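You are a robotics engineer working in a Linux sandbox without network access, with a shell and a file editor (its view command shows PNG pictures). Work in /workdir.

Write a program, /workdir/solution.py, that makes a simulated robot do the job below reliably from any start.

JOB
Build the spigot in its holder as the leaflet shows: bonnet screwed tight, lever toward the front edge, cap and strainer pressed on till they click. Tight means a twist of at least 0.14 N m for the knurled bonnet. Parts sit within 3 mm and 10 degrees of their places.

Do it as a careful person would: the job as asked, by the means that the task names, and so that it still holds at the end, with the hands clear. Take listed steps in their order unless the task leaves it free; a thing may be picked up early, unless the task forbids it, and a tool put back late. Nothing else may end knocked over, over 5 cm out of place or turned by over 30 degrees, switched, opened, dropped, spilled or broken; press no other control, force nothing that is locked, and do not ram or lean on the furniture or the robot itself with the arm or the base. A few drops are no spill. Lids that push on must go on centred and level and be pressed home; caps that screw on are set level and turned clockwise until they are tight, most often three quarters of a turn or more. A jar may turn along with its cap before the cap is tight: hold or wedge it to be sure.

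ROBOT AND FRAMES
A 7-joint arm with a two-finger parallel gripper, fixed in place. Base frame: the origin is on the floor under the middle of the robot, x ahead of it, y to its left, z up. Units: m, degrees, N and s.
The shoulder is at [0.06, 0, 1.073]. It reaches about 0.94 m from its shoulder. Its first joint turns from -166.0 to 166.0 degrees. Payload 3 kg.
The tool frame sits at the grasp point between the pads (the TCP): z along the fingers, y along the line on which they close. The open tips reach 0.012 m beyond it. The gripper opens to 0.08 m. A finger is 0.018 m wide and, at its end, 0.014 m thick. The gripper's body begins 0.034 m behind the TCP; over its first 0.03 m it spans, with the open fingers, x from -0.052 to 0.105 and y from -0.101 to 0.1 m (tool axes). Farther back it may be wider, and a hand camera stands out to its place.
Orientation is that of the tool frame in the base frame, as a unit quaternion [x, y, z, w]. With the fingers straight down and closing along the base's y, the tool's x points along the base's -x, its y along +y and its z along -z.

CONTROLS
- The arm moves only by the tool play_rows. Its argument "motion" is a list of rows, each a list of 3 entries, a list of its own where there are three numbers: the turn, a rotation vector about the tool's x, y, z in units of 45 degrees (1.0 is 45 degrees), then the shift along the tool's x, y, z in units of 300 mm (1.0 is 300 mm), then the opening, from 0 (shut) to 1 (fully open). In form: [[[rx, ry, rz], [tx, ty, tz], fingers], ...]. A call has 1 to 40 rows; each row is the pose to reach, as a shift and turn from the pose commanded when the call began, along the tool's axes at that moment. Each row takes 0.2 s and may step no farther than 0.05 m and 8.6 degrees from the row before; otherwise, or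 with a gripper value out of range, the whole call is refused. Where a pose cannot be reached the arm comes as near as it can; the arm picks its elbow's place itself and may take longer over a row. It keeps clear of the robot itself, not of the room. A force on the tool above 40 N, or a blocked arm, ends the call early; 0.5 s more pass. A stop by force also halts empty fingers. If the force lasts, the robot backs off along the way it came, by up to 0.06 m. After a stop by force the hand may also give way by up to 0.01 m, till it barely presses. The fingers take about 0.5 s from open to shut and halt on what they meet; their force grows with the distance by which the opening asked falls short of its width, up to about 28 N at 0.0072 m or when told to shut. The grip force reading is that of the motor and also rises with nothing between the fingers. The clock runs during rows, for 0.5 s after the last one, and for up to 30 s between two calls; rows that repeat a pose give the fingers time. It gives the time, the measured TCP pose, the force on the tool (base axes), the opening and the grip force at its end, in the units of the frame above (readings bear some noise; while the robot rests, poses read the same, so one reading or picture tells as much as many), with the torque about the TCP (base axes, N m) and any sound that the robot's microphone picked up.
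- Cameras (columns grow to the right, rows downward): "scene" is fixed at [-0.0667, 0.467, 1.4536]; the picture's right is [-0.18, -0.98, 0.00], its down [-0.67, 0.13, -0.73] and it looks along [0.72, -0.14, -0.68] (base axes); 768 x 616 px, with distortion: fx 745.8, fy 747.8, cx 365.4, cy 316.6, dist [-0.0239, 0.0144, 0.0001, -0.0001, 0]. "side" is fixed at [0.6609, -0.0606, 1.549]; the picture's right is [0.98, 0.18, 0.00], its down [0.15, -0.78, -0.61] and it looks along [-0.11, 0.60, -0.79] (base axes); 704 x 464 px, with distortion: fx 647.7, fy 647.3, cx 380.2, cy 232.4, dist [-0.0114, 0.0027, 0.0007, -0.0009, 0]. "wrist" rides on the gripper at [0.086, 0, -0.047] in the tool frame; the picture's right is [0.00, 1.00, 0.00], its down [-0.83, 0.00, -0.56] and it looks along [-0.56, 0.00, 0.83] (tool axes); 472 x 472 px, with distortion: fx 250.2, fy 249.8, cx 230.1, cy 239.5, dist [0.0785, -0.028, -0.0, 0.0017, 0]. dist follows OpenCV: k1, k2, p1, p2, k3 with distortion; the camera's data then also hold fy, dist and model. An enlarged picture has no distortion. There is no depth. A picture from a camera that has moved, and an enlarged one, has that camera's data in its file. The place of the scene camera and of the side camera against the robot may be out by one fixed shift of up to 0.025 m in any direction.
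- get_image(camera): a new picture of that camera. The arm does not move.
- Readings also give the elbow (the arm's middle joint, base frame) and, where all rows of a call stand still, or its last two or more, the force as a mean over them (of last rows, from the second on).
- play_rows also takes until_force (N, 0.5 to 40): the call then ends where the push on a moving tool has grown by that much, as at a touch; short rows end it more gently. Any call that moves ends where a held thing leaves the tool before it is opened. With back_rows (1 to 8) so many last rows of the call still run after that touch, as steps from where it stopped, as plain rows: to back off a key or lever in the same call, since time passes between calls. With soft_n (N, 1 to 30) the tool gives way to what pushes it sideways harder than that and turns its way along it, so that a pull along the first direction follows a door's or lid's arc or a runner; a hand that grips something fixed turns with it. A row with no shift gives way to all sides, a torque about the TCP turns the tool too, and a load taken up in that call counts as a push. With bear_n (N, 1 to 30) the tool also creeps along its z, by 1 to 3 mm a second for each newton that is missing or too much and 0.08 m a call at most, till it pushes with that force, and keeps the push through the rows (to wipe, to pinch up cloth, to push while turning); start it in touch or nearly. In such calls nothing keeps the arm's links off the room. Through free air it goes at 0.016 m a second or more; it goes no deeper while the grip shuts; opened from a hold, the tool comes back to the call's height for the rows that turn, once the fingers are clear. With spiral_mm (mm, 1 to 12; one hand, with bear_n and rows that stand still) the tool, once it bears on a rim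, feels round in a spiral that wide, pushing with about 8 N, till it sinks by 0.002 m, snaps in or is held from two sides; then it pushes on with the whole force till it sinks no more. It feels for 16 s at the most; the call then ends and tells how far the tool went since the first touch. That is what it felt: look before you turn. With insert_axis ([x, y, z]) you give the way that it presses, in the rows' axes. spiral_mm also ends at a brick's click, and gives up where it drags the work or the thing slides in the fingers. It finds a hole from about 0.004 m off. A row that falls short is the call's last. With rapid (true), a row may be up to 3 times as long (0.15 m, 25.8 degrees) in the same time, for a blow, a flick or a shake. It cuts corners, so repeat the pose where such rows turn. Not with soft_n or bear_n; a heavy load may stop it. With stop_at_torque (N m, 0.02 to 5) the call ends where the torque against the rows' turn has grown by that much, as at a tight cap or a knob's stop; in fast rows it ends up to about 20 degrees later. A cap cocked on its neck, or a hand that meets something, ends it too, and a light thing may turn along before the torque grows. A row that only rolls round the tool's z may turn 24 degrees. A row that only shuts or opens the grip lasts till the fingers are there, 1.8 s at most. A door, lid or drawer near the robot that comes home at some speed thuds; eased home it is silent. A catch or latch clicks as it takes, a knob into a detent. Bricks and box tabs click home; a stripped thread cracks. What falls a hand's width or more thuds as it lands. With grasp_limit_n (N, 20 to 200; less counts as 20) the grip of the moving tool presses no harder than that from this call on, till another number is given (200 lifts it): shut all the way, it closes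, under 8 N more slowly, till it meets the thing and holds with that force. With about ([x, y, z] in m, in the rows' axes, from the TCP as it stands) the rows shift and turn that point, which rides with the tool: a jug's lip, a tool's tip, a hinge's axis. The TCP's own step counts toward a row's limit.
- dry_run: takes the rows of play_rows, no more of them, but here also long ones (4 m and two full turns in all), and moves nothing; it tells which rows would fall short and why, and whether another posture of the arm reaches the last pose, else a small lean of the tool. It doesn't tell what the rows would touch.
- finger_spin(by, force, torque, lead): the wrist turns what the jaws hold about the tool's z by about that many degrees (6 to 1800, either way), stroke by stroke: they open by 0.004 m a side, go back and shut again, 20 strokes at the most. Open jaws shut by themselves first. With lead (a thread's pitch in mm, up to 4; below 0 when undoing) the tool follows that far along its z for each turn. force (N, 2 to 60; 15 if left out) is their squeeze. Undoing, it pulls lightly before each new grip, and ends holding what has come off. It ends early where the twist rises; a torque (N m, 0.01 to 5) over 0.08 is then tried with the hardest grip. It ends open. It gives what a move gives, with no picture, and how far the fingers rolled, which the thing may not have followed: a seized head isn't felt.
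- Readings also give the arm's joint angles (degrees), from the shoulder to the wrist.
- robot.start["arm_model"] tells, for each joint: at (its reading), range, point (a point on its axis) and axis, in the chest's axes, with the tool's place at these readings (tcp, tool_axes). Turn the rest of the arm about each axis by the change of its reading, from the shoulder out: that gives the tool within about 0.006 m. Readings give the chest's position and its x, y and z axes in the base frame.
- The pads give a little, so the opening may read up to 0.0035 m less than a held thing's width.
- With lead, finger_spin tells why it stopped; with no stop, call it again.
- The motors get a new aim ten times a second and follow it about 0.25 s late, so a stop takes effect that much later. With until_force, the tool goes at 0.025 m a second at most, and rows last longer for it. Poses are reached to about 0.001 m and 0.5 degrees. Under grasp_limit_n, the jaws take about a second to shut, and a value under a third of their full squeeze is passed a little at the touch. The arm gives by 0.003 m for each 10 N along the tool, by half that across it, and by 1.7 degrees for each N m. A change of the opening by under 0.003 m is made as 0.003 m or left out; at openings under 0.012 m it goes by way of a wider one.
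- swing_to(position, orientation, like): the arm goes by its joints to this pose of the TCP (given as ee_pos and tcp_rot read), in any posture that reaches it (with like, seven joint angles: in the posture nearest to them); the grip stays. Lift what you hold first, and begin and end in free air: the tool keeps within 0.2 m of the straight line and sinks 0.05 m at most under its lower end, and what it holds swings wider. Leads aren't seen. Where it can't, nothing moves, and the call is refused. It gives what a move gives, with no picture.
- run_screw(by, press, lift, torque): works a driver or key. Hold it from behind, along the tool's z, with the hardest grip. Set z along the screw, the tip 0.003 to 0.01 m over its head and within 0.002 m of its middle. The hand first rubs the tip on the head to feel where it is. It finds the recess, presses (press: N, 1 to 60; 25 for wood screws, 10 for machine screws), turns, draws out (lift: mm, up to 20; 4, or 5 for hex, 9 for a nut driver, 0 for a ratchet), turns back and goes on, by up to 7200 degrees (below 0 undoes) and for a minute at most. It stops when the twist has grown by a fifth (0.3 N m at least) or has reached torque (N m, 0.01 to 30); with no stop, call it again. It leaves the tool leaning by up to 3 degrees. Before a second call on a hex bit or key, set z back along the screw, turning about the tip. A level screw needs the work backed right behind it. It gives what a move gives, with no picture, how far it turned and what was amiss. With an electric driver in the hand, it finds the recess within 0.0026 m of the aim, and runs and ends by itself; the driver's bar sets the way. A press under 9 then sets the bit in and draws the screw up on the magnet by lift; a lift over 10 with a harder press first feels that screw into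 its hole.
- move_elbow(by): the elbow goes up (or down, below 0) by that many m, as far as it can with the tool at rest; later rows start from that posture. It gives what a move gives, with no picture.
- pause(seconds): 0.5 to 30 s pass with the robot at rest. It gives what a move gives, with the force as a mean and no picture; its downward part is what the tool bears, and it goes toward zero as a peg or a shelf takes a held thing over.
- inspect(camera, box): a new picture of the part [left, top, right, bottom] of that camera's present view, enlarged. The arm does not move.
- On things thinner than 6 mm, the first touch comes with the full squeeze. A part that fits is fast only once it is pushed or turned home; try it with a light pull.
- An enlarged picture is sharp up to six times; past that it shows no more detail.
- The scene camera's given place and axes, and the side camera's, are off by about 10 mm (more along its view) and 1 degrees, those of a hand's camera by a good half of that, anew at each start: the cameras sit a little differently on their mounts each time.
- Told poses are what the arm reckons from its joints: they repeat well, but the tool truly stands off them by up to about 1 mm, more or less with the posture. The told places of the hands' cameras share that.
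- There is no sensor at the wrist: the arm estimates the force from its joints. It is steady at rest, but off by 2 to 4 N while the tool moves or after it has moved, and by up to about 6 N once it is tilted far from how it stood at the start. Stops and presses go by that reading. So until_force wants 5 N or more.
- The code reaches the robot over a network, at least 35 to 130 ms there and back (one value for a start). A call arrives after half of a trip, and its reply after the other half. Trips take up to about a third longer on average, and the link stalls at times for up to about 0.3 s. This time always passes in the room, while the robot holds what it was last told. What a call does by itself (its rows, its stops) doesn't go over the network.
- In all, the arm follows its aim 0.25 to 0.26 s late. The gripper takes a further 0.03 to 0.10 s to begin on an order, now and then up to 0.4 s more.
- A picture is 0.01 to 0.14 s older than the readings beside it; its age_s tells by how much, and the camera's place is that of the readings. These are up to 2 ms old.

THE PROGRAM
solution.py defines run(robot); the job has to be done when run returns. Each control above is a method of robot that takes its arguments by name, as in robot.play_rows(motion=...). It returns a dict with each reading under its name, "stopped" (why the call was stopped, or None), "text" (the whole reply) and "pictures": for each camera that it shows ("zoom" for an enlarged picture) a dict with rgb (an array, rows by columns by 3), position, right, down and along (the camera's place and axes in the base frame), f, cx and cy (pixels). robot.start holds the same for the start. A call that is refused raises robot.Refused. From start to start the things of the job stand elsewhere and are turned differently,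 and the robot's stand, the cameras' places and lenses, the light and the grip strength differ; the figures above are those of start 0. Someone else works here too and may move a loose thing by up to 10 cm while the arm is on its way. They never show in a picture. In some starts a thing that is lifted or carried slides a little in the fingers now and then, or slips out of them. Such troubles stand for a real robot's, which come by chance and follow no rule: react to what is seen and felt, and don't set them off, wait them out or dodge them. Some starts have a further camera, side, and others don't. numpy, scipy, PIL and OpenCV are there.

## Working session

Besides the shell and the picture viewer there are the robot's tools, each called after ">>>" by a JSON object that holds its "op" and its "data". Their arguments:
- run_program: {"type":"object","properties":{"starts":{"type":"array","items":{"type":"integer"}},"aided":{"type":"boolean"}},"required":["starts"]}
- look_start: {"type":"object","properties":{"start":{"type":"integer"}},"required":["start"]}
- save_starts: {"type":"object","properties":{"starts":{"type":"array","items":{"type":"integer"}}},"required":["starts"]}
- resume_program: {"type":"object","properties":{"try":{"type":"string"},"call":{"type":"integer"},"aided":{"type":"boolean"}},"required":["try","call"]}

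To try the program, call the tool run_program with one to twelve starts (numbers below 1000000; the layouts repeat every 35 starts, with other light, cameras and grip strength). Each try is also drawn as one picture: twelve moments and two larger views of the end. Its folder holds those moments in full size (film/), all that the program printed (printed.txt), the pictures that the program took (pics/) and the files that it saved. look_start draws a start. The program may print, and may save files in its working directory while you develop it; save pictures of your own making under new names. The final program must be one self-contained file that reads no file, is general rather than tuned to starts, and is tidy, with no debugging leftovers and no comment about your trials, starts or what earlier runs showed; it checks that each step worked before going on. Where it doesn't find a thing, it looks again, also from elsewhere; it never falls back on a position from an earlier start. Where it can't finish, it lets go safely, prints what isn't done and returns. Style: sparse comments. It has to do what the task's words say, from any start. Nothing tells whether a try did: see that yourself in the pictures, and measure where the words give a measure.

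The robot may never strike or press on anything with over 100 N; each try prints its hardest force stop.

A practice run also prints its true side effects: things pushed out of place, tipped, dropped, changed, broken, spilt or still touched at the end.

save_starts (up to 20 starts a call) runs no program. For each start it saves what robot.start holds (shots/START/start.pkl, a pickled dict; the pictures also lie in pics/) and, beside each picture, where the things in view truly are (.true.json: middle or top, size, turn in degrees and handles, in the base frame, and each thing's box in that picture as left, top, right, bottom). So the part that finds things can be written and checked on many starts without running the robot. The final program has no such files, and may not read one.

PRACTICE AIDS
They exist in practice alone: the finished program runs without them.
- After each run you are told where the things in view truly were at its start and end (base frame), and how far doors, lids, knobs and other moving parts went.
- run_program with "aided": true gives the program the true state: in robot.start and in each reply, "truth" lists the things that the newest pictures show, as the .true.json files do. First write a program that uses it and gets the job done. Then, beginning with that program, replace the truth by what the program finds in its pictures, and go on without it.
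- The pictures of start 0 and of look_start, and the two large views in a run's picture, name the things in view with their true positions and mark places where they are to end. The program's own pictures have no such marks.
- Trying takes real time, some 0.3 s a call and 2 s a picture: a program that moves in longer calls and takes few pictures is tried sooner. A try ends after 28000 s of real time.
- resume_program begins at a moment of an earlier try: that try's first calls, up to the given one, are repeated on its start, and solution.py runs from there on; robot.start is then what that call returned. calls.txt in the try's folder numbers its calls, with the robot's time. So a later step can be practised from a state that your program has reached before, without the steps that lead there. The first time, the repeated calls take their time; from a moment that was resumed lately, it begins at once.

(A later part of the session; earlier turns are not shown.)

```bash
cd /workdir; cat src/i_bench.py
```

```text
# ---------------------------------------------------------------- looking about

class Unfinished(Exception):
    """The job can't go on."""


    """A step went wrong and is worth another try."""


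FOUND = 0.45    # the share of a thing's edges that a picture must show
COLOURS = dict(seal=(1.5, 1.1), cap=(0.1, -0.3), gasket=(-0.45, -0.25), grey=(0.15, 0.07), wood=(1.3, 0.6))


class Bench:
    """Looks the bench over and keeps track of what is where."""

    def __init__(self, robot):
        self.arm = Arm(robot)
        self.room = Room(self.arm.joints)
        self.poses = self.room.poses
        self.built, self.doubts, self.fallen, self.last_seen = [], [], set(), {}
        self.holding, self.held = None, None

    def aimed(self, point, distance, roll, tilt):
        """The tool pose whose camera looks at a point from a distance, with the last joint near roll."""
        T = turn(Z, heading(point - self.arm.joints.shoulder) - roll) @ DOWN @ turn(Y, tilt)
        camera = T @ MOUNT
        return shift(*(point - distance * camera[:3, 2] - camera[:3, 3])) @ T

    def go(self, goal):
        """Travels to a pose. False if there is no clear way or the arm doesn't get there."""
        arm = self.arm
        load = apply(self.held, skin_of(self.holding)) if self.holding else None
        way = self.room.route(arm.aim, goal, max(arm.opening, arm.asked), load)
        if way is None: note("   no route", arm.aim, goal)
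        if way is None or arm.travel(way):
            return False
        return near(arm.tool, goal, 4, 2)

    def overlook(self, point, tilts=(34, 42, 50, 58, 66), rolls=(-160, -130)):
        """A wide picture of the bench round a point, from above all that stands there; None if out of reach."""
        arm = self.arm
        goals = [self.aimed(point, 405 / np.cos(np.radians(tilt - 34)), roll, tilt) for tilt in tilts for roll in rolls]
        for goal, slack in zip(goals, arm.joints.solve(goals)[0]):
            if slack > 12:
                arm.asked = 80
                if not ("leaflet" in self.poses and self.go(goal)):
                    arm.move(shift(z=max(TABLE + 310 - arm.aim[2, 3], 0)) @ arm.aim, 40)
                    arm.swing(goal)
                return arm.look(point, 2000)
        return None

    def others(self, name):
        things = [(shape_of(other), T) for other, T in self.poses.items() if other != name]
        if self.holding not in (None, name):
            things.append((SHAPES[self.holding], self.arm.tool @ self.held))
        return things

    def sight(self, name, T, size=None):
        """A close picture of a thing, which knows what may hide parts of it."""
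        shape = shape_of(name)
        middle = apply(T, shape.middle)
        view = self.arm.look(middle, size or min(2 * shape.radius + 14, 190))
        view.screens = [(finger_shape(self.arm.opening), view.tool, 0.3)]
        view.screens += [(other, P, -0.1) for other, P in self.others(name)
                         if norm(apply(P, other.middle) - middle) < other.radius + shape.radius + 40]
        note("   sight", name, view, [(shape, T)])
        return view

    def likeness(self, name, T, view, least=0.1):
        """How much of a part's near side has the part's colour in a view; 0 if less than the share least is in sight."""
        shape, points = SHAPES[name], apply(T, skin_of(name))
        facing = shape.distance(apply(inv(T), points - unit(view.eye - points))) < -0.4
        near = points[facing & ~hidden(points, view.eye, [(shape, T, -0.3)])]
        seen = near[view.inside(view.project(near)) & ~hidden(near, view.eye, view.screens)]
        tint = np.transpose([sample(channel, view.project(seen)) for channel in tints(view)[:2]]) - self.bench[:2]
        colours = np.array(list(COLOURS))[norm(tint[:, None] - list(COLOURS.values()), axis=2).argmin(1)]
        return np.mean(colours == (name if name in COLOURS else "grey")) if len(seen) > least * len(near) else 0

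    def credible(self, name, T, score, view, least=0.1):
        """Glossy parts mirror other colours, so the better the edges fit, the less is asked of the colour."""
        return score > 0.36 and self.likeness(name, T, view, least) > np.clip(1.1 - score, 0.3, 0.6)

    def vantage_points(self):
        """Where the holder seems to be in the fixed cameras' pictures, and then all round the robot."""
        shoulder = self.arm.joints.shoulder
        for camera, picture in self.arm.robot.start["pictures"].items():
            if camera != "wrist":
                yield from holder_spots(View(picture, told_pose(picture)), shoulder)[:2]
        for bearing in (0, 45, 90, -45, -90):
            yield apply(turn(Z, bearing), 600 * X) + (shoulder[0], shoulder[1], TABLE)

    def find_holder(self):
        for point in self.vantage_points():
            overview = self.overlook(point, (58, 66))
            for spot in holder_spots(overview, self.arm.joints.shoulder)[:2] if overview else ():
                view = self.sight("holder", shift(*spot), 190)
                guesses = [shift(*spot) @ turn(Z, yaw) for yaw in range(0, 180, 10)]
                T, score = search(SHAPES["holder"], guesses, [view], (30, 30, 0), 3, (30, 30, 10, 1, 1, 20))
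                note("holder", T, score)
                if score > 0.55:
                    self.poses["holder"] = arrow_first(view, T)
                    self.sightings, self.pads, self.leaflet_score = [(view, self.poses["holder"])], [], 0.3
                    self.learn_camera()
                    overview.pose = self.arm.camera(overview.tool)
                    self.bench = bench_tints(overview, self.poses["holder"])
                    note("bench", self.bench * 10)
                    return self.note_leaflet(overview)
        raise Unfinished("the holder was not found")

    def learn_camera(self):
        """Works out how the wrist camera sits on its mount from the open fingers and the views of the holder so far."""
        arm = self.arm
        if not self.pads:
            views = [arm.look(apply(arm.tool, (5, y, -4)), 52) for y in (-50, 50)]
            T, score = search(SHAPES["pads"], [arm.tool], views, (15, 15, 15), 1.5, (10, 10, 10, 1, 1, 1))
            self.pads = [(view, T) for view in views] * bool(score > 0.6)
        arm.eye_error, self.poses["holder"], misfit = calibrate(self.sightings, self.pads, self.poses["holder"])
        self.room.level = self.poses["holder"][2, 3]
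        note("calibration", len(self.sightings), len(self.pads), arm.eye_error, self.poses["holder"], misfit)
        return misfit

    def circle(self, point, count):
        """Takes the camera round a point, and yields at so many places."""
        for roll, tilt, distance in (-150, 5, 190), (-60, 5, 180), (40, 5, 190), (-100, 10, 220), (0, 10, 230), (-150, 25, 200), (-20, 34, 260):
            goal, self.arm.asked = self.aimed(point, distance, roll, tilt), 80
            if count and self.room.gap([goal], 80) > 15 and self.go(goal):
                count -= 1
                yield

    def circle_holder(self):
        """Close views of the holder from several sides make that exact."""
        for _ in self.circle(apply(self.poses["holder"], SHAPES["holder"].middle), 6):
            view = self.sight("holder", self.poses["holder"], 135)
            T, score = search(SHAPES["holder"], [self.poses["holder"]], [view], (6, 6, 4), 2, (10, 10, 10, 2, 2, 2), keep=2)
            if score > FOUND:
                self.sightings.append((view, T))
                if self.learn_camera() < 2.5 and len(self.sightings) > 3:
                    return
        raise Unfinished("the wrist camera could not be matched to the holder")

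    def note_leaflet(self, overview):
        T, score = find_leaflet(overview, self.poses["holder"])
        if score > self.leaflet_score:
            self.poses["leaflet"], self.leaflet_score = T, score

    def note_bottles(self, overview):
        for place in find_bottles(overview, self.poses["holder"]):
            known = [name for name, T in self.poses.items() if "bottle" in name and norm(T[:3, 3] - place) < 30]
            self.poses[known[0] if known else f"bottle {place.round()}"] = shift(*place)

    def find_rest(self, overview):
        """The rest, and whichever of its parts are still wanted and lie on it."""
        shape, centre = SHAPES["rest"], overview.on_level(overview.centre, self.room.level)
        slack, before = (10, 10, 0.3, 0, 0, 10), self.poses.get("rest")
        T = before
        if T is None or refine(shape, T, [overview], slack, (3, 1.5))[1] < FOUND:
            T = search(shape, [shift(*centre) @ turn(Z, a) for a in range(0, 180, 6)], [overview], (300, 300, 0), 5, slack)[0]
        view = self.sight("rest", T)
        view.screens = view.screens[:1]
        T, score = search(shape, [T], [view], (6, 6, 0), 2, slack)
        note("rest", T, score)
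        if score < 0.55 or norm(T[:3, 3] - self.poses["holder"][:3, 3]) > 330:
            return
        redness = tints(view)[1]
        self.poses["rest"] = T = max((T, T @ turn(Z, 180)), key=lambda P: P[:3, 0] @ before[:3, 0] if before is not None else
                                     sample(redness, view.project(apply(P, 9.5 * RING + (0, 56, 17.2)))).mean())
        for name, places in ON_REST.items():
            if name not in self.built and (name not in self.poses or before is None or abs(T - before).max() > 3):
                view = self.sight(name, T @ places[0], 85)
                P, score = search(SHAPES[name], [T @ P for P in places], [view], (15, 15, 0), 1.5, (5, 5, 0.7, 3, 3, 3))
                note(name, "on rest", inv(T) @ P, score, view, [(SHAPES[name], P)])
                if score > FOUND and self.credible(name, P, score, view, 0.4):
                    self.poses[name] = P

    def fits(self, view, spot, names, extent):
        """For each way in which one of the named parts can lie, its best fit round a spot: (score, name, pose)."""
        foot = shift(spot[0], spot[1], self.room.level)
        for name in names:
            shape = SHAPES[name]
            for T in RESTING[name][:None if name in self.fallen else 1]:
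                T = shift(*-apply(T, shape.middle) * (1, 1, 0)) @ T
                upright = abs(T[2, 2]) > 0.9
                yaws = range(0, (PARTS[name].period or 1) if upright else 360, 10)
                T, score = search(shape, [foot @ turn(Z, a) @ T for a in yaws], [view], (extent, extent, 0), 2, (10, 10, 0.7, 1, 1, 15))
                if score > 0.3 and upright and PARTS[name].period:
                    T, score = swivel(shape, T, [view], PARTS[name].period)
                if self.credible(name, T, score, view, 0.5) and self.room.clearance(apply(T, skin_of(name)), ignore=("bench",)) > -3:
                    yield score, name, T

    def identify(self, spot, names):
        """Takes a close picture of a spot, and a second of what shows there, and notes which of the named parts it is."""
        for extent in (36, 16):
            view = self.sight("body", shift(spot[0], spot[1], self.room.level - 10), 150)
            score, name, T = max(self.fits(view, spot, names, extent), key=lambda fit: fit[0], default=(0, None, None))
            note("spot", inv(self.poses["holder"]) @ shift(*spot), name, score, view, [(SHAPES[name], T)] if name else [])
            if not name:
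                return
            spot = apply(T, SHAPES[name].middle)
            if score > 0.72:
                break
        if score > FOUND:
            self.poses[name] = T

    def examine(self, name, spot):
        """Looks round a spot from several sides for a part that may lie anyhow and on anything. True if it is there."""
        shape, centre = SHAPES[name], np.r_[spot[:2], self.room.level]
        views = [self.sight(name, shift(*centre + 20 * Z - shape.middle), 170) for _ in self.circle(centre + 20 * Z, 3)]
        screens, best, least = [view.screens for view in views], None, FOUND
        for view in views:
            view.screens = view.screens[:1]
        offsets = grid((36, 36, 60), 3) + 60 * Z
        room = np.min([offsets[:, 2]] + [other.distance(apply(inv(T), centre + offsets)) for other, T in self.others(name)], 0)
        guesses = [shift(*centre) @ R @ shift(*-shape.middle) for R in attitudes(name)]
        heights = [centre[2] - apply(T, shape.corners)[:, 2].min() for T in guesses]
        found = candidates(shape, [(T, offsets[(room > h / 2 - 1) & (room < h + 12)]) for T, h in zip(guesses, heights)], views, 3, 10)
        tips = [shift(*shape.middle) @ turn(tip) @ shift(*-shape.middle) for tip in grid((9, 9, 0), 4.5)]
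        found = candidates(shape, [(T @ tip, grid((4, 4, 4), 1)) for T in found for tip in tips], views, 1, 14)
        for view, hiding in zip(views, screens):
            view.screens = hiding
        found = [refine(shape, T, views, (5, 5, 5, 12, 12, 12), (1.6, 1))[0] for T in found]
        for T in sorted(found, key=lambda T: -support(shape, T, views, reach=1))[:4]:
            T = swivel(shape, T, views, PARTS[name].period)[0]
            T = refine(shape, T, views, (3, 3, 3, 6, 6, 6), (1.6, 0.8))[0]
            singles = [(*refine(shape, T, [view], (0.6, 0.6, 0.6, 1, 1, 1), (0.8, 0.4, 0.25)), view) for view in views]
            overlap = max(-3 - self.room.clearance(apply(T, skin_of(name)), ignore=(name,)), 0)
            score = np.mean(sorted(score * self.credible(name, P, score, view) for P, score, view in singles)[-2:]) - overlap / 25
            note('      try', T, np.array([10 * s[1] for s in singles]), np.array([10 * self.likeness(name, s[0], s[2]) for s in singles]), self.room.clearance(apply(T, skin_of(name)), ignore=(name,)))
            if score > least:
                best, least = T, score
        note("examined", name, inv(self.poses["holder"]) @ shift(*centre), best, least, *([views[0], [(shape, best)]] if best is not None else []))
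        if best is not None:
            self.poses[name] = best
        return best is not None

    def missing(self):
        return [name for name in PARTS if name not in self.poses]

    def stations(self):
        points = apply(self.poses["holder"], [(140, -50, 0), (-200, -10, 0), (0, -140, 0), (0, 90, 0), (220, 40, 0)])
        return [(point, (-160, -130)) for point in points] + [(point, (-20, -60)) for point in points[:3]]

    def scan(self, point, rolls, effort):
        """Looks for the missing parts round a point. Returns the spots where something else seems to lie."""
        overview, tried = self.overlook(point, rolls=rolls), []
        if not overview:
            return []
        self.note_leaflet(overview)
        self.note_bottles(overview)
        if any(name not in self.poses for name in ON_REST):
            self.find_rest(overview)
        while True:
            known = self.others(None) + [(finger_shape(80), overview.tool)]
            spots = part_spots(overview, self.poses["holder"], known, 0.004 if effort else 0.012)
            fresh = [spot for spot in spots if all(norm(spot - other) > 22 for other in tried)]
            if not fresh or not self.missing() or len(tried) > 8 + effort:
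                return spots
            tried.append(fresh[0])
            self.identify(fresh[0], self.missing())

    def survey(self):
        """Looks the bench over on both sides of the holder, and from more places while a part is missing."""
        for k, station in enumerate(self.stations()):
            self.scan(*station, k)
            if k > 0 and not self.missing():
                return
            if k > 1:
                self.fallen.update(self.missing())
        note("survey failed", self.missing())

    def hunt(self, name):
        """Looks for a part that has gone astray, first round where it was last seen. True if it is found."""
        last, examined = np.r_[self.last_seen.get(name, self.poses["holder"][:3, 3])[:2], self.room.level], []
        for k, station in enumerate([(last, (-160, -130))] + self.stations()):
            spots = self.scan(*station, k)[:3]
            if name in self.poses:
                if name in self.fallen:
                    self.examine(name, apply(self.poses[name], SHAPES[name].middle))
                return True
            if k > 1:
                self.fallen.add(name)
            spots += [last, self.poses["holder"][:3, 3]]
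            spots += [apply(self.poses["rest"], y * Y) for y in (-56, 0, 56) if "rest" in self.poses]
            for spot in sorted(spots, key=lambda spot: norm(spot - last)) if name in self.fallen else ():
                if all(norm(spot - other) > 30 for other in examined):
                    examined.append(spot)
                    if self.examine(name, spot):
                        return True
        return False
```

```bash
cd /workdir; cat src/j_job.py
```

```text
# ---------------------------------------------------------------- taking and leaving parts

class Hands(Bench):

    def __init__(self, robot):
        super().__init__(robot)
        self.planner, self.width, self.squashed = Planner(self.room), 0.0, False

    def confirm(self, name, extent):
        """Looks closely at a part where it is thought to lie; it is forgotten if it isn't there."""
        shape, T = SHAPES[name], self.poses[name]
        view = self.sight(name, T, 2 * shape.radius + 2 * extent + 6)
        if len(visible(shape, T, view)[0]) < 15:
            return
        upright = abs(T[2, 2]) > 0.999
        wobble = 0.2 if upright else 3
        slack = 5, 5, 0.5, wobble, wobble, 6
        stayed, moved = refine(shape, T, [view], slack), search(shape, [T], [view], (extent, extent, 0), 1.5, slack, keep=6)
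        note("   stayed", stayed[1], (inv(T) @ stayed[0])[:3, 3], "moved", moved[1], (inv(T) @ moved[0])[:3, 3])
        T = max((stayed[0], stayed[1] + 0.04), moved, key=lambda fit: fit[1] * self.likeness(name, fit[0], view))[0]
        T, score = swivel(shape, T, [view], PARTS[name].period)
        note(name, "lies", T, score, "change", inv(self.poses[name]) @ T, view, [(shape, T)])
        if self.credible(name, T, score, view):
            T = nudge(T, np.r_[0, 0, 0, np.degrees(np.cross(T[:3, 2] * T[2, 2], Z)) * upright], apply(T, shape.middle))
            self.poses[name] = shift(z=max(self.room.level - apply(T, shape.corners)[:, 2].min(), 0)) @ T
        elif name not in self.built:
            if norm(self.last_seen.get(name, 0) - T[:3, 3]) < 15:
                self.fallen.add(name)
            self.last_seen[name] = self.poses.pop(name)[:3, 3]
            raise Again(f"the {name} is not where it was")

    def in_hand(self):
        """Measures how the part sits in the fingers."""
        arm, name = self.arm, self.holding
        if arm.opening < 0.5 * self.width or arm.reply["grasp_force"] < 1:
            self.lose()
        view = self.sight(name, arm.tool @ self.held, 2 * SHAPES[name].radius + 20)
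        prior, axes = view.tool @ self.held, view.tool[:3, :3]
        if self.squashed:
            # The picture can't tell both a ring's width and its distance.
            starts, play = [(ring_shape(name, arm.opening + more), prior) for more in (0, 0.5, 1, 1.5, 2)], 0.02
        else:
            starts, play = [(SHAPES[name], shift(*axes @ step) @ prior) for step in (0 * X, 3 * X, -3 * X, 3 * Z, -3 * Z)], 2
        fits = [(*refine(shape, T, [view], (play, 0.3, 2, 1, 4, 1.5), (2.5, 1.5, 0.8, 0.4, 0.25), prior, axes), shape) for shape, T in starts]
        T, score, shape = max(fits, key=lambda fit: fit[1])
        if score < FOUND:
            slid = [view.tool @ turn(Y, a) @ self.held for a in range(-30, 31, 6)]
            T, score = max((T, score), search(shape, slid, [view], (10, 10, 10), 2, (3, 3, 3, 4, 4, 4)), key=lambda fit: fit[1])
        note("in hand", inv(view.tool) @ T, score, "change", (inv(view.tool) @ T - self.held)[:3, 3], rotvec(inv(view.tool) @ T @ inv(self.held)), "open", arm.opening, arm.reply["grasp_force"], view, [(shape, T)])
        if score > 0.3:
            self.held = inv(view.tool) @ T

    def lose(self):
        name, self.holding = self.holding, None
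        self.fallen.add(name)
        self.last_seen[name] = self.arm.tool[:3, 3]
        raise Again(f"the {name} has left the fingers")

    def grasp(self, name, choose):
        """Shuts the fingers on a part by the hold that choose(its pose) gives. False if that gives none."""
        arm = self.arm
        for attempt in range(5):
            hold = choose(self.poses[name])
            if hold is None:
                return False
            self.poses[name], self.width, tool = hold.lying, hold.width, hold.lying @ hold.grasp
            note(name, "plan lean %.0f roll %.0f" % (between(-Z, tool[:3, 2]), arm.joints.roll(tool)), "G", hold.grasp, hold.width)
            if attempt and near(arm.tool, tool @ BACK, 12, 16):
                break
            arm.asked = self.width + PLAY
            if not self.go(tool @ BACK):
                raise Again(f"the way to the {name} is not clear")
            self.confirm(name, 8)
        arm.asked = self.width + PLAY
        arm.move(tool @ BACK)
        try:
            if arm.move(tool @ shift(z=-12), 8, until_force=8):
                raise Again(f"the fingers met something above the {name}")
            self.confirm(name, 3)
            if arm.move(shift(*(self.poses[name] - hold.lying)[:3, 3]) @ tool, 4, until_force=8):
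                raise Again(f"the fingers met something beside the {name}")
            arm.grip(self.width - 2.2 if hold.across and name == "gasket" else 0)
            if arm.opening > self.width + 0.7:
                arm.grip(self.width + PLAY)
                raise Again(f"the fingers caught more than the {name}")
        except Again:
            self.planner.failures.append(tool)
            arm.move(tool @ BACK)
            raise
        self.holding, self.held = name, inv(arm.tool) @ self.poses.pop(name)
        self.squashed = name in RINGS and hold.across
        if self.squashed:
            self.held = self.held @ turn(Z, heading(self.held[1, :3]) - 90)
        return True

    def lift(self):
        self.arm.move(shift(z=25) @ self.arm.aim, 8)
        self.in_hand()

    def let_go(self):
        arm = self.arm
        arm.ease()
        self.poses[self.holding], self.holding = arm.tool @ self.held, None
        arm.grip(self.width + PLAY)
        arm.move(arm.aim @ BACK, 12)

    def set_down(self):
        """Leaves the held part on a free spot of the bench."""
        arm, name = self.arm, self.holding
        for _ in range(4):
            before = self.held
            _, T, settled = self.planner.leave(name, inv(before), self.width, self.planner.free_spots(name))
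            if T is None:
                break
            note(name, "set down at", inv(self.poses["holder"]) @ T, "settles", inv(self.poses["holder"]) @ settled)
            arrived = self.go(shift(z=20) @ T @ inv(self.held))
            self.in_hand()
            if arrived and abs(self.held - before).max() < 1:
                arm.move(shift(z=-0.3) @ T @ inv(self.held), 3, loaded=True, until_force=6)
                self.let_go()
                self.poses[name] = settled
                self.planner.used.append(settled)
                if not near(T, settled, 5, 5) or abs(settled[2, 2]) < 0.5:
                    self.fallen.add(name)
                return
        raise Unfinished(f"there is no room to set the {name} down")

    def move_aside(self, name):
        if self.grasp(name, lambda T: self.planner.plan_aside(name, T, self.arm.tool)):
            self.lift()
            self.set_down()
            return True
        return False


# ---------------------------------------------------------------- the job

class Job(Hands):

    def seat(self, name):
        return self.poses[PARTS[name].base] @ PARTS[name].seat

    def remeasure(self, names, slack, followers, size):
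        """Fits things on the holder afresh, as one piece; their followers are taken to have moved with them."""
        T, shape = self.poses[names[0]], Shape()
        for name in names:
            shape.add(SHAPES[name], inv(T) @ self.poses[name])
        shape.finished(SHAPES[names[0]].middle)
        view = self.sight(names[0], T, size)
        view.screens = [screen for screen in view.screens if all(screen[0] is not SHAPES[name] for name in names)]
        guesses = [T @ turn(Z, a) for a in np.unique(np.arange(-3, 4) * slack[5])]
        moved = search(shape, guesses, [view], 2.5 * np.array(slack)[[0, 0, 2]], 0.7, (slack[0], slack[0], *slack[2:]))[0]
        stayed, moved = (refine(shape, P, [view], slack, (0.8, 0.4, 0.25), T, T[:3, :3]) for P in (T, moved))
        P, score = moved if moved[1] > stayed[1] + 0.03 else stayed
        note("   again", names[0], inv(T) @ P, score, view, [(shape, P)])
        if score > 0.35:
            for other in {*names, *followers}:
                self.poses[other] = P @ inv(T) @ self.poses[other]

    def check_base(self, name):
        self.remeasure(["holder"], (0.6, 0.6, 0.6, 0, 0, 0), self.built, 125)
        if self.built:
            stack = [other for other in ("body", "bonnet") if other in self.built and other != name or other == "body"]
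            self.remeasure(stack, (1.6, 0.5, 0.05, 0, 0, 1.5), self.built, 120)
        if PARTS[name].base == "core" and "cap" not in self.built:
            self.remeasure(["core"], (0.4, 0.4, 0.05, 0.3, 0.3, 2), (), 75)

    def shank_error(self):
        """The shift from where the shank's tip is thought to be to where it is seen."""
        shape, T = SHAPES["shank"], self.poses["body"]
        view = self.sight("body", T @ shift(*shape.middle - SHAPES["body"].middle), 45)
        P = search(shape, [T], [view], (1.5, 1.5, 1.5), 0.5, (0.5, 0.5, 0.5, 0, 0, 0))[0]
        P, score = refine(shape, P, [view], (0.5, 0.7, 0.5, 0, 0, 0), (0.4, 0.25), T, T[:3, :3])
        note("   shank", (inv(T) @ P)[:3, 3], score, view, [(shape, P)])
        return shift(*(P - T)[:3, 3] * (score > FOUND))

    def insert(self):
        """Brings the held part to its base and in, and lets it go there."""
        arm, name = self.arm, self.holding
        part = PARTS[name]
        for attempt in range(5):
            way = self.planner.deliver(name, self.seat(name), self.held, self.width)
            if way is None:
                break
            relative, drop, error = inv(self.poses[part.base]) @ way[0], way[1], np.eye(4)

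            def tool_at(short):
                return error @ self.poses[part.base] @ relative @ shift(z=short) @ inv(self.held)

            note(name, "deliver lean %.0f roll %.0f drop %.1f" % (between(-Z, tool_at(0)[:3, 2]), arm.joints.roll(tool_at(0)), drop))
            hover, before = tool_at(part.mouth + HOVER), self.held
            perch = tool_at(part.mouth + 16) @ shift(y=-22 if attempt % 2 else 22)
            roomy = self.room.gap(arm.joints.path(hover, perch, 8), self.width, apply(self.held, skin_of(name))) > 3
            arrived = self.go(perch if roomy else hover)
            self.in_hand()
            if not arrived or abs(self.held - before).max() > 2:
                continue
            self.check_base(name)
            arm.move(tool_at(part.mouth + HOVER))
            self.in_hand()
            if name in ON_SHANK:
                error = self.shank_error()
            arm.settle(tool_at(part.mouth + 3))
            arm.clicked = False
            arm.move(tool_at(drop - 0.5), 2.5, loaded=True, until_force=part.force)
            self.in_hand()
            off = inv(error @ self.poses[part.base] @ relative) @ arm.tool @ self.held
            note(name, "inserted", off, arm.force, arm.clicked)
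            if off[2, 3] < part.caught:
                return self.let_go()
            arm.move(shift(*(part.mouth + HOVER + 3 - off[2, 3]) * self.seat(name)[:3, 2]) @ arm.tool, 5)
            self.in_hand()
        self.set_down()
        raise Again(f"the {name} would not go in")

    def shortfall(self, name):
        """How far a part on the holder is from its seat, as seen from here; None if it isn't to be seen there."""
        self.check_base(name)
        part, shape, seat = PARTS[name], SHAPES[name], self.seat(name)
        seat = seat @ turn(Z, heading((inv(seat) @ self.poses.get(name, seat))[:3, 0]))
        view = self.sight(name, seat @ shift(z=part.caught / 2), 2 * shape.radius + part.caught + 14)
        loose = dict(seal=20, gasket=10).get(name, 0)
        turns = grid((0, 0, 12), 2) if name == "lever" else grid((loose, loose, 0), 10)
        guesses = [seat @ shift(z=z) @ turn(cocked) for z in np.arange(1, part.caught + 4, 3) for cocked in turns]
        T = search(shape, guesses, [view], (1.5, 1.5, 1.5), 0.5, np.repeat([0.5, 2 + loose / 3], 3), keep=6)[0]
        prior = frame(T[:3, :3], apply(seat, (0, 0, (inv(seat) @ T)[2, 3])))
        play = 0.7 if loose or name == "body" else 0.3
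        slack = play, play, 3, 2, 2, 4 if part.period else 0
        T, score = refine(shape, T, [view], slack, (0.4, 0.25), prior, seat[:3, :3])
        note(name, "on base", inv(self.seat(name)) @ T, score, view, [(shape, T)])
        if score < FOUND or between(view.eye - seat[:3, 3], seat[:3, 2]) < 18 or not self.credible(name, T, score, view):
            return None
        self.poses[name] = T
        if name not in self.built:
            self.built.append(name)
        return (inv(seat) @ T)[2, 3]

    def measure(self, name):
        """The same, from other sides too if need be."""
        short = self.shortfall(name)
        for _ in self.circle(apply(self.seat(name), SHAPES[name].middle), 3) if short is None else ():
            if (short := self.shortfall(name)) is not None:
                break
        if short is None:
            self.built = [other for other in self.built if other != name]
            self.poses.pop(name, None)
            self.fallen.add(name)
            raise Again(f"the {name} is not on its base")
        return short

    def press(self, name, press, short, force):
        """Pushes a part toward its seat with the fingertips. Returns how far from the press's end they stopped."""
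        arm, base = self.arm, PARTS[name].base
        end = self.planner.pressing(name, press, self.seat(name), short)
        if end is None:
            raise Unfinished(f"there is no room to press the {name} home")
        note(name, "press lean %.0f roll %.0f" % (between(-Z, end[:3, 2]), arm.joints.roll(end)))
        relative, way, arm.asked = inv(self.poses[base]) @ end, -self.seat(name)[:3, 2], press.opening
        before = shift(*-(short - press.leaves + 4) * way)
        if not self.go(before @ end @ BACK):
            return short
        self.check_base(name)
        end, off = self.poses[base] @ relative, (self.poses[name] - self.seat(name))[:3, 3]
        off = np.clip(off - way * (off @ way), -1.3, 1.3) * (name == "seal")
        arm.move(shift(*off) @ before @ end, 10, until_force=8)
        arm.push(end, way, force, 0.5 if press.aside else 4, name in CLICKING, off)
        felt = (end - arm.tool)[:3, 3] @ way
        arm.move(before @ end, 8)
        arm.move(before @ end @ BACK, 15)
        return felt

    def press_home(self, name, short):
        for press in PRESSES[name]:
            for harder in (0, 5, 10, 10):
                if self.arm.clicked and short < 2 if name in CLICKING else short < press.leaves + 0.7:
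                    break
                felt, short = self.press(name, press, short, press.force + harder), self.measure(name)
                note(name, "felt", felt, "seen", short)
                if short < press.leaves + 2:
                    short = min(short, press.leaves + max(felt, 0))
        note("   truth", truths(self.arm, name, "body"))
        if name in CLICKING and not self.arm.clicked:
            self.doubts.append(f"the {name} was not heard to click")
        seat = self.seat(name)
        self.poses[name] = seat @ turn(Z, heading((inv(seat) @ self.poses[name])[:3, 0])) @ shift(z=max(short, 0))
        return short

    def screw(self, short):
        """Turns the bonnet down till it is tight."""
        arm = self.arm
        for _ in range(5):
            tools = [self.seat("bonnet") @ shift(z=short) @ touch(PARTS["bonnet"].grips[0].floor, a, 0) for a in range(0, 360, 10)]
            tool, before = tools[int(np.argmin(self.planner.costs(tools)))], self.poses["body"]
            arm.asked = PARTS["bonnet"].grips[0].width + PLAY
            if not self.go(tool @ BACK):
                continue
            self.check_base("bonnet")
            stuck = arm.move(shift(*(self.poses["body"] - before)[:3, 3]) @ tool, 8, until_force=8)
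            tight = not stuck and any(arm.spin(720, 0.27, 2) for _ in range(3))
            arm.move(arm.aim @ BACK, 12)
            short = self.measure("bonnet")
            if tight and short < 1:
                centring = shift(*(self.poses["bonnet"] - self.seat("bonnet"))[:2, 3])
                self.poses.update({name: centring @ self.poses[name] for name in self.built})
                self.poses["bonnet"] = self.seat("bonnet")
                return short
        raise Unfinished("the bonnet is not tight")

    def read_core(self):
        """The bonnet may have dragged the core round."""
        guesses = [self.seat("core") @ turn(Z, a) for a in range(0, 180, 6)]
        for _ in chain([None], self.circle(apply(guesses[0], 50 * Z), 4)):
            view = self.sight("core", guesses[0] @ shift(z=20), 45)
            T = search(SHAPES["core"], guesses, [view], (2, 2, 1.5), 0.5, (0.6, 0.6, 0.5, 0.3, 0.3, 3), keep=8)[0]
            T, score = swivel(SHAPES["core"], T, [view], 180)
            note("core after bonnet", inv(self.poses["holder"]) @ T, score, view, [(SHAPES["core"], T)])
            if score > 0.58:
                self.poses["core"] = T
                self.poses["core"] = self.seat("core") @ turn(Z, wrap(self.yaw("core"), 180) - self.yaw("liner"))
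                return
        raise Unfinished("the core's flats can't be made out")

    def yaw(self, name):
        return heading((inv(self.poses["holder"]) @ self.poses[name])[:3, 0])

    def point_lever(self):
        """Turns the lever toward the front edge; it has some play on the core, so it first goes a little farther."""
        for _ in range(3):
            yaw = self.yaw("lever")
            note("lever yaw", yaw, "core", self.yaw("core"), truths(self.arm, "bonnet", "core", "lever", "seal"))
            if abs(yaw) < 4 or not self.grasp("lever", lambda T: self.planner.plan_shift("lever", T, T @ turn(Z, -yaw), self.arm.tool)):
                return
            start, past = self.arm.tool @ self.held, -yaw - 5 * np.sign(yaw)
            pivot = shift(*start[:3, 3])
            angles = [*np.linspace(0, past, int(abs(past) / 4) + 2), past, -yaw, -yaw]
            self.arm.follow([pivot @ turn(Z, a) @ inv(pivot) @ start @ inv(self.held) for a in angles], loaded=True)
            note("   turned", self.arm.force, np.array(self.arm.reply["moment"]) * 100)
            self.let_go()
            self.poses["core"] = self.poses["core"] @ turn(Z, -self.yaw("core"))
            self.measure("lever")

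    def centre_body(self):
        """The pushes along the shank leave the body at one end of its play in the holder; the strainer draws it back."""
        for _ in range(3):
            self.check_base("strainer")
            change = self.seat("body") @ inv(self.poses["body"])
            note("body off", inv(self.seat("body")) @ self.poses["body"])
            if abs(apply(change, [self.poses[name][:3, 3] for name in PARTS]) - [self.poses[name][:3, 3] for name in PARTS]).max() < 1.2:
                return
            if not self.grasp("strainer", lambda T: self.planner.plan_shift("strainer", T, change @ T, self.arm.tool)):
                return
            goal = self.seat("body") @ PARTS["strainer"].seat
            goal = goal @ turn(Z, heading((inv(goal) @ self.arm.tool @ self.held)[:3, 0]))
            self.arm.move(shift(*(goal - self.arm.tool @ self.held)[:3, 3] * (1, 1, 0)) @ self.arm.aim, 1, until_force=8)
            self.let_go()
            for name in self.built:
                self.poses[name] = self.poses[name] if name == "strainer" else change @ self.poses[name]

    def locate(self, name):
        """Finds a part that has gone astray, on its base or on the bench."""
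        if name in self.fallen and norm((self.last_seen.get(name, 0) - self.seat(name)[:3, 3])[:2]) < 60:
            for _ in self.circle(apply(self.seat(name), SHAPES[name].middle), 2):
                if self.shortfall(name) is not None:
                    return
        if not self.hunt(name):
            raise Unfinished(f"the {name} was not found")

    def fit(self, name):
        """One step of the leaflet."""
        if name not in self.poses:
            self.locate(name)
        if name not in self.built:
            if not self.grasp(name, lambda T: self.planner.plan(name, T, self.seat(name), self.arm.tool)):
                if not self.move_aside(name):
                    raise Unfinished(f"the {name} can't be reached")
                raise Again(f"the {name} had to be set down first")
            self.lift()
            self.insert()
        short = self.measure(name)
        if name in PRESSES:
            short = self.press_home(name, short)
        elif name == "bonnet":
            short = self.screw(short)
            self.read_core()
        elif name == "lever":
            self.point_lever()
        if short > 2:
            raise Unfinished(f"the {name} did not go home")

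    def persist(self, step, *arguments):
        for _ in range(8):
            try:
                return step(*arguments)
            except Again as trouble:
                note("AGAIN", trouble)
                reason = str(trouble)
        raise Unfinished(reason)

    def make_room(self, name):
        if name not in self.poses:
            self.locate(name)
        self.move_aside(name)

    def prepare(self):
        self.find_holder()
        self.survey()
        self.circle_holder()
        for name in list(hemmed_in(self.room, self.arm.tool)):
            note("hemmed in", name)
            self.persist(self.make_room, name)
        note("DONE", "prepare")

    def build(self):
        for name in PARTS:
            if name not in self.built:
                self.persist(self.fit, name)
                note("DONE", name)
        self.persist(self.centre_body)

    def withdraw(self):
        arm = self.arm
        if self.holding:
            with suppress(Again, Unfinished):
                self.set_down()
        if self.holding:
            arm.move(shift(z=self.room.level - arm.aim[2, 3]) @ arm.aim, 5, until_force=6)
            self.let_go()
        self.go(shift(z=max(self.room.level + 220 - arm.aim[2, 3], 0)) @ arm.aim)
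```

```bash
cd /workdir; cat src/b_shape.py src/c_parts.py
```

```text
# ---------------------------------------------------------------- shapes

class Shape:
    """Convex solids, for hiding and clearance, and the edges that show in a picture."""

    def __init__(self, spacing=1.5):
        self.spacing = spacing
        self.solids, self.hulls, self.barrels = [], [], []
        self.points, self.tangents, self.corners = np.zeros((3, 0, 3))

    def _solid(self, outline, span, T):
        a = np.array(outline, float)
        d = np.roll(a, -1, 0) - a
        n = unit(np.c_[d[:, 1], -d[:, 0]])
        n *= np.sign(np.sum(n * (a - a.mean(0))))
        keep = np.ones(len(a), bool) if span else (a[:, 0] > 0) | (d[:, 0] != 0)
        self.solids.append((inv(T), n[keep], np.sum(n * a, 1)[keep], span))
        if span:
            corners = [(x, y, z) for x, y in a for z in span]
        else:
            corners = [(r * np.cos(k * np.pi / 6), r * np.sin(k * np.pi / 6), z) for r, z in a for k in range(12)]
        self.hulls.append(apply(T, corners))
        self.corners = np.vstack(self.hulls)

    def lathe(self, outline, T=np.eye(4)):
        self._solid(outline, None, T)

    def tube(self, inner, outer, z0, z1, T=np.eye(4), outlined=True):
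        self.lathe([(inner, z0), (outer, z0), (outer, z1), (inner, z1)], T)
        if outlined:
            self.barrels.append((T, outer, z0, z1))

    def prism(self, outline, z0, z1, T=np.eye(4)):
        self._solid(outline, (z0, z1), T)

    def box(self, x, y, z, T=np.eye(4)):
        self.prism([(x[0], y[0]), (x[1], y[0]), (x[1], y[1]), (x[0], y[1])], *sorted(z), T)

    def _edge(self, points, tangents, T):
        self.points = np.vstack([self.points, apply(T, points)])
        self.tangents = np.vstack([self.tangents, unit(tangents) @ T[:3, :3].T])

    def circle(self, r, z, T=np.eye(4), arc=(0, 360)):
        n = max(4, int(np.radians(arc[1] - arc[0]) * max(round(r), 4) / self.spacing))
        a = np.radians(arc[0] + (arc[1] - arc[0]) * (np.arange(n) + 0.5) / n)
        self._edge(np.c_[r * np.cos(a), r * np.sin(a), np.full(n, z)], np.c_[-np.sin(a), np.cos(a), 0 * a], T)

    def line(self, *corners, T=np.eye(4)):
        for a, b in zip(np.array(corners[:-1], float), np.array(corners[1:], float)):
            n = max(3, int(norm(b - a) / self.spacing))
            self._edge(a + np.outer((np.arange(n) + 0.5) / n, b - a), np.tile(b - a, (n, 1)), T)

    def port(self, wall, r, z, angle):
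        """The edge of a cross hole of radius r in a round wall."""
        a = (np.arange(14) + 0.5) * 2 * np.pi / 14
        y, x = r * np.cos(a), np.sqrt(wall ** 2 - (r * np.cos(a)) ** 2)
        self._edge(np.c_[x, y, z + r * np.sin(a)], np.c_[y * np.sin(a) / x, -np.sin(a), np.cos(a)], turn(Z, angle))

    def add(self, other, T):
        self.solids += [(P @ inv(T), *solid) for P, *solid in other.solids]
        self.barrels += [(T @ P, *barrel) for P, *barrel in other.barrels]
        self.hulls += [apply(T, hull) for hull in other.hulls]
        self.corners = np.vstack(self.hulls)
        self._edge(other.points, other.tangents, T)

    def finished(self, middle=(0, 0, 0)):
        self.middle = np.array(middle, float)
        self.radius = norm(self.corners - self.middle, axis=1).max(initial=0)
        return self

    def distance(self, points):
        """Distance from the solids, negative inside; near corners it is a little short."""
        best = np.full(len(points), np.inf)
        for T, n, c, span in self.solids:
            p = apply(T, points)
            if span:
                d = np.maximum((n @ p[:, :2].T - c[:, None]).max(0), np.maximum(span[0] - p[:, 2], p[:, 2] - span[1]))
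            else:
                d = (n @ np.array([np.hypot(p[:, 0], p[:, 1]), p[:, 2]]) - c[:, None]).max(0)
            best = np.minimum(best, d)
        return best

    def skin(self, step):
        """Points on the surface, about step apart."""
        lo, hi = self.corners.min(0), self.corners.max(0)
        points = (lo + hi) / 2 + grid((hi - lo) / 2 + step, step)
        points = points[abs(self.distance(points)) < 0.55 * step]
        for _ in range(3):
            slope = np.transpose([self.distance(points + e) - self.distance(points - e) for e in 0.01 * np.eye(3)])
            points = points - unit(slope) * self.distance(points)[:, None]
        rails = [np.linspace(a, b, int(2 * norm(b - a) / step) + 2) for a, b in self.corners.reshape(-1, 2, 3)]
        return np.vstack([points, *rails])

    def edges(self, eye):
        """Edge points and tangents, with the outlines of round walls as seen from eye."""
        points, tangents = [self.points], [self.tangents]
        for T, r, z0, z1 in self.barrels:
            e = apply(inv(T), eye)
            if np.hypot(e[0], e[1]) > 1.5 * r:
                n = max(3, int((z1 - z0) / self.spacing))
                z = z0 + (z1 - z0) * (np.arange(n) + 0.5) / n
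                for side in (-1, 1):
                    a = np.arctan2(e[1], e[0]) + side * np.arccos(r / np.hypot(e[0], e[1]))
                    points.append(apply(T, np.c_[np.full(n, r * np.cos(a)), np.full(n, r * np.sin(a)), z]))
                    tangents.append(np.tile(T[:3, 2], (n, 1)))
        return np.vstack(points), np.vstack(tangents)


RAY = np.r_[0.5, 1, 1.6, np.arange(2.5, 30, 1.5), np.arange(30, 80, 3)]


def hidden(points, eye, things):
    """Which points lie behind one of things, a list of (shape, pose, margin)."""
    rays = points[:, None] + unit(eye - points)[:, None] * RAY[:, None]
    out = np.zeros(len(points), bool)
    for shape, T, margin in things:
        left = np.flatnonzero(~out)
        d = shape.distance(apply(inv(T), rays[left].reshape(-1, 3))).reshape(len(left), len(RAY))
        out[left] = (d < margin).any(1)
    return out


# ---------------------------------------------------------------- the things of the job
# The holder's x runs from spout to shank and its y away from the front edge. Round parts lie along their z.

ALONG_X = turn(Y, 90)
FLOOR = 34.1
SHANK = shift(z=17.55) @ ALONG_X
RINGS = dict(seal=(5.46, 12.87, 2.35, 1.0), gasket=(8.4, 15.88, 3.05, 1.22))
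ARROW = [(-19.2, -27, 56.3), (-6.05, -32.1, 56.3), (-6.05, -21.9, 56.3)]


def holder_shape():
    s = Shape(3.0)
    w, l, top = 21.8, 33.83, 55.85
    s.box((-32, 32), (-56, 56), (0, 8))
    s.box((-w, w), (-l, l), (8, FLOOR))
    for j in (-1, 1):
        s.prism([(-FLOOR, j * l), (-top, j * l), (-top, j * 19.6), (2 - top, j * 17.6), (-FLOOR, j * 17.6)], -w, w, ALONG_X)
        s.line((-w, j * 19.6, top), (-w, j * l, top), (w, j * l, top), (w, j * 19.6, top), (-w, j * 19.6, top))
        s.line((-17.8, j * 17.6, top - 2), (17.8, j * 17.6, top - 2))
        s.line((-17.8, j * 17.6, FLOOR), (17.8, j * 17.6, FLOOR))
        s.line((-w, j * l, 8), (w, j * l, 8))
        s.line((j * w, -l, 8), (j * w, l, 8))
        s.line((j * w, -8.75, FLOOR), (j * w, 8.75, FLOOR))
        for i in (-1, 1):
            s.box((i * 17.8, i * w), (j * 8.75, j * 17.6), (FLOOR, top - 0.5))
            s.line((i * w, j * l, 8), (i * w, j * l, top))
            for x in (17.8, w):
                s.line((i * x, j * 8.75, FLOOR), (i * x, j * 8.75, top - 3))
            s.circle(3.16, 8.75, shift(i * 20.05, j * 45.05))
    s.line(*ARROW, ARROW[0])
    return s.finished((0, 0, 36))


def shank_shape():
    s = Shape(1.0)
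    s.tube(0, 8.02, 27.05, 60.6, SHANK)
    s.tube(0, 6.5, 60, 62.1, SHANK, outlined=False)
    for r, x in (8.02, 60.65), (6.53, 62.1):
        s.circle(r, x, SHANK)
    return s.finished(apply(SHANK, (0, 0, 58)))


def body_shape():
    s = Shape()
    s.add(shank_shape(), np.eye(4))
    s.tube(13.4, 17.05, 0.7, 35)
    s.tube(0, 16, 0, 2.5, outlined=False)
    s.tube(14.7, 16.7, 30, 35.55, outlined=False)
    s.tube(0, 8, 15, 24, SHANK, outlined=False)
    s.tube(0, 15.8, 24.1, 27.05, SHANK)
    s.tube(0, 7.5, -40, -16, SHANK)
    s.tube(0, 7.5, 3, 22, shift(x=-43), outlined=False)
    for r, z in (16.75, 35.55), (14.67, 35.55), (13.4, 34.2), (17.05, 0.7):
        s.circle(r, z)
    for x in (24.1, 27.05):
        s.circle(15.8, x, SHANK)
    return s.finished((0, 0, 25))


def liner_shape():
    s = Shape()
    s.tube(10.35, 13.02, 0.8, 29.5)
    for r, z in (13.02, 29.9), (11.2, 29.95), (10.35, 29.2), (13.02, 0.8), (11.2, 0.05), (10.35, 0.8):
        s.circle(r, z)
    for angle in (0, 90, 180, 270):
        s.port(13.02, 3.42, 15, angle)
    return s.finished((0, 0, 18))


def core_shape():
    s = Shape(1.0)
    s.tube(0, 10.02, 1, 29.9)
    s.tube(0, 5, 29.9, 44.35)
    s.box((-3.9, 3.9), (-2.8, 2.8), (44, 56.9))
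    s.tube(0, 2.62, 56.9, 65.25)
    s.tube(0, 1.8, 65, 66.05, outlined=False)
    for r, z in (10.02, 1), (9.7, 29.9), (5, 29.9), (5, 44.35), (2.62, 65.25), (1.8, 66.05):
        s.circle(r, z)
    for k in (-1, 1):
        a, b = 3.9 * k, 2.8 * k
        s.line((a, -b, 46), (a, -b, 56.9), (a, b, 56.9))
        s.line((a, b, 46), (a, b, 56.9), (-a, b, 56.9))
        s.port(10.02, 3.9, 14.9, 90 * k)
    return s.finished((0, 0, 35))


def ring_shape(name, width=99.0):
    """The rings are soft: between the fingers they are only so wide along their y."""
    inner, outer, half, lead = RINGS[name]
    squeeze = max(1 - width / 2 / outer, 0)
    s, T = Shape(), np.diag([1 + squeeze / 7, 1 - squeeze, 1, 1])
    s.lathe([(inner, lead - half), (inner + lead, -half), (outer, -half), (outer, half), (inner + lead, half), (inner, half - lead)], T)
    s.barrels += [(T, outer, -half, half)] * 3
    for k in (-1, 1):
        for r, z in (outer, half), (inner + lead, half), (inner, half - lead):
            s.circle(r, k * z, T)
    return s.finished((0, 0, 0))


def bonnet_shape():
    s = Shape()
    s.tube(5.53, 20.75, 12, 20.05)
    s.tube(17.5, 21, 0.2, 12)
    for r, z in (20.72, 20.05), (5.53, 20.05), (21, 0.3):
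        s.circle(r, z)
    return s.finished((0, 0, 15))


def lever_shape():
    s = Shape()
    s.box((-6, 6), (-51, -4), (0, 12))
    for k in (-1, 1):
        s.box((k * 4.5, k * 9.9), (-5, 5), (0, 12))
        s.prism([(-9.9, k * 3.4), (9.9, k * 3.4), (9.3, k * 6), (5.5, k * 9.8), (-5.5, k * 9.8), (-9.3, k * 6)], 0, 12)
    for z in (0.1, 12):
        for k in (-1, 1):
            s.line((k * 5.98, -48, z), (k * 5.98, -9.93, z), (k * 9.32, -6.6, z))
            s.line((k * 9.94, -4, z), (k * 9.94, 3, z))
            s.line((k * 3.4, -51.7, z), (k * 5.6, -49.6, z))
            s.line((k * 6, 8.9, z), (k * 9, 5.9, z))
        s.line((-2.5, -52.05, z), (2.5, -52.05, z))
        s.line((-3, 9.85, z), (3, 9.85, z))
    s.line((-4.47, -3.38, 12), (4.47, -3.38, 12), (4.47, 3.38, 12), (-4.47, 3.38, 12), (-4.47, -3.38, 12))
    return s.finished((0, -12, 9))


def cap_shape():
    s = Shape(1.0)
    s.tube(0, 8.52, 0.05, 12.4)
    s.lathe([(0, 12.4), (8.5, 12.4), (6, 14.9), (0, 14.9)])
    for r, z in (8.52, 0.05), (8.52, 12.4), (6, 14.9):
        s.circle(r, z)
    return s.finished((0, 0, 9))


def strainer_shape():
    s = Shape()
    s.tube(8.35, 11.48, 0.05, 16)
    s.tube(0, 10.52, 16, 37)
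    s.lathe([(0, 37), (10.5, 37), (7.5, 40), (0, 40)])
    for r, z in (11.45, 0), (9.67, 0), (8.35, 1.3), (11.45, 16), (7.55, 40):
        s.circle(r, z)
    return s.finished((0, 0, 14))


def rest_shape():
    s = Shape(4.0)
    s.box((-24, 24), (-80, 80), (0, 5))
    for z in (0, 5):
        s.line((-24, -80, z), (24, -80, z), (24, 80, z), (-24, 80, z), (-24, -80, z))
    s.tube(0, 8, 5, 12.5, shift(y=56), outlined=False)
    for k in (-1, 1):
        s.box((k * 3.7, k * 7.5), (-13.75, 13.75), (5, 13.5))
        s.box((-3.3, 3.3), (k * 13.5, k * 17), (5, 13))
        s.box((-13.5, 13.5), (k * 9.7 - 56, k * 12.8 - 56), (5, 10))
    return s.finished((0, 0, 5))


def bottle_shape():
    s = Shape(3.0)
    s.lathe([(0, 0), (29, 0), (29, 100), (17, 145), (0, 145)])
    s.circle(13.5, 145)
    return s.finished((0, 0, 70))


def leaflet_shape():
    """A wall that leans back from the leaflet's front edge."""
    s = Shape()
    s.prism([(0, -5), (-275, 175), (-275, 220), (0, 220)], -650, 260, ALONG_X)
    return s.finished((0, 0, 0))


def finger_shape(opening):
    s = Shape()
    for k in (-1, 1):
        y = opening / 2
        s.box((-9, 9), (k * y, k * (y + 14)), (-6, 12))
        s.prism([(6, k * (y + 7)), (6, k * (y + 15)), (40, k * (y + 27)), (40, k * (y + 12))], -10.5, 10.5, ALONG_X)
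    return s.finished((0, 0, 0))


def pad_shape():
    """The edges that the wrist camera sees of the open fingers."""
    s = Shape(0.8)
    for k in (-1, 1):
        s.line((7.5, k * 43, 10.68), (7.5, k * 50, 10.68))
        s.line((-9, k * 43.5, -5.5), (-9, k * 48, -5.5))
        s.line((8.73, k * 54.33, -4), (8.72, k * 54.26, 8))
        s.line((9, k * 49.36, -4), (8.72, k * 49.49, 8))
    return s.finished((0, 0, 0))


def hand_shape():
    s = Shape()
    s.prism([(17, -34), (28, -90), (-28, -90), (-17, -34)], -102, 102, turn(X, 90))
    s.box((-32, 32), (-102, 102), (-125, -90))
    s.box((-53, -20), (-22, 22), (-86, -42))
    s.box((76, 114), (-19, 19), (-83, -44))
    s.prism([(20, -82), (80, -58), (85, -80), (25, -104)], -10, 10, turn(X, 90))
    s.tube(0, 50, -290, -105, outlined=False)
    return s.finished((0, 0, -60))


SHAPES = dict(holder=holder_shape(), rest=rest_shape(), body=body_shape(), liner=liner_shape(), core=core_shape(),
              seal=ring_shape("seal"), bonnet=bonnet_shape(), lever=lever_shape(), cap=cap_shape(),
              gasket=ring_shape("gasket"), strainer=strainer_shape(),
              shank=shank_shape(), leaflet=leaflet_shape(), bottle=bottle_shape(), pads=pad_shape())
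```

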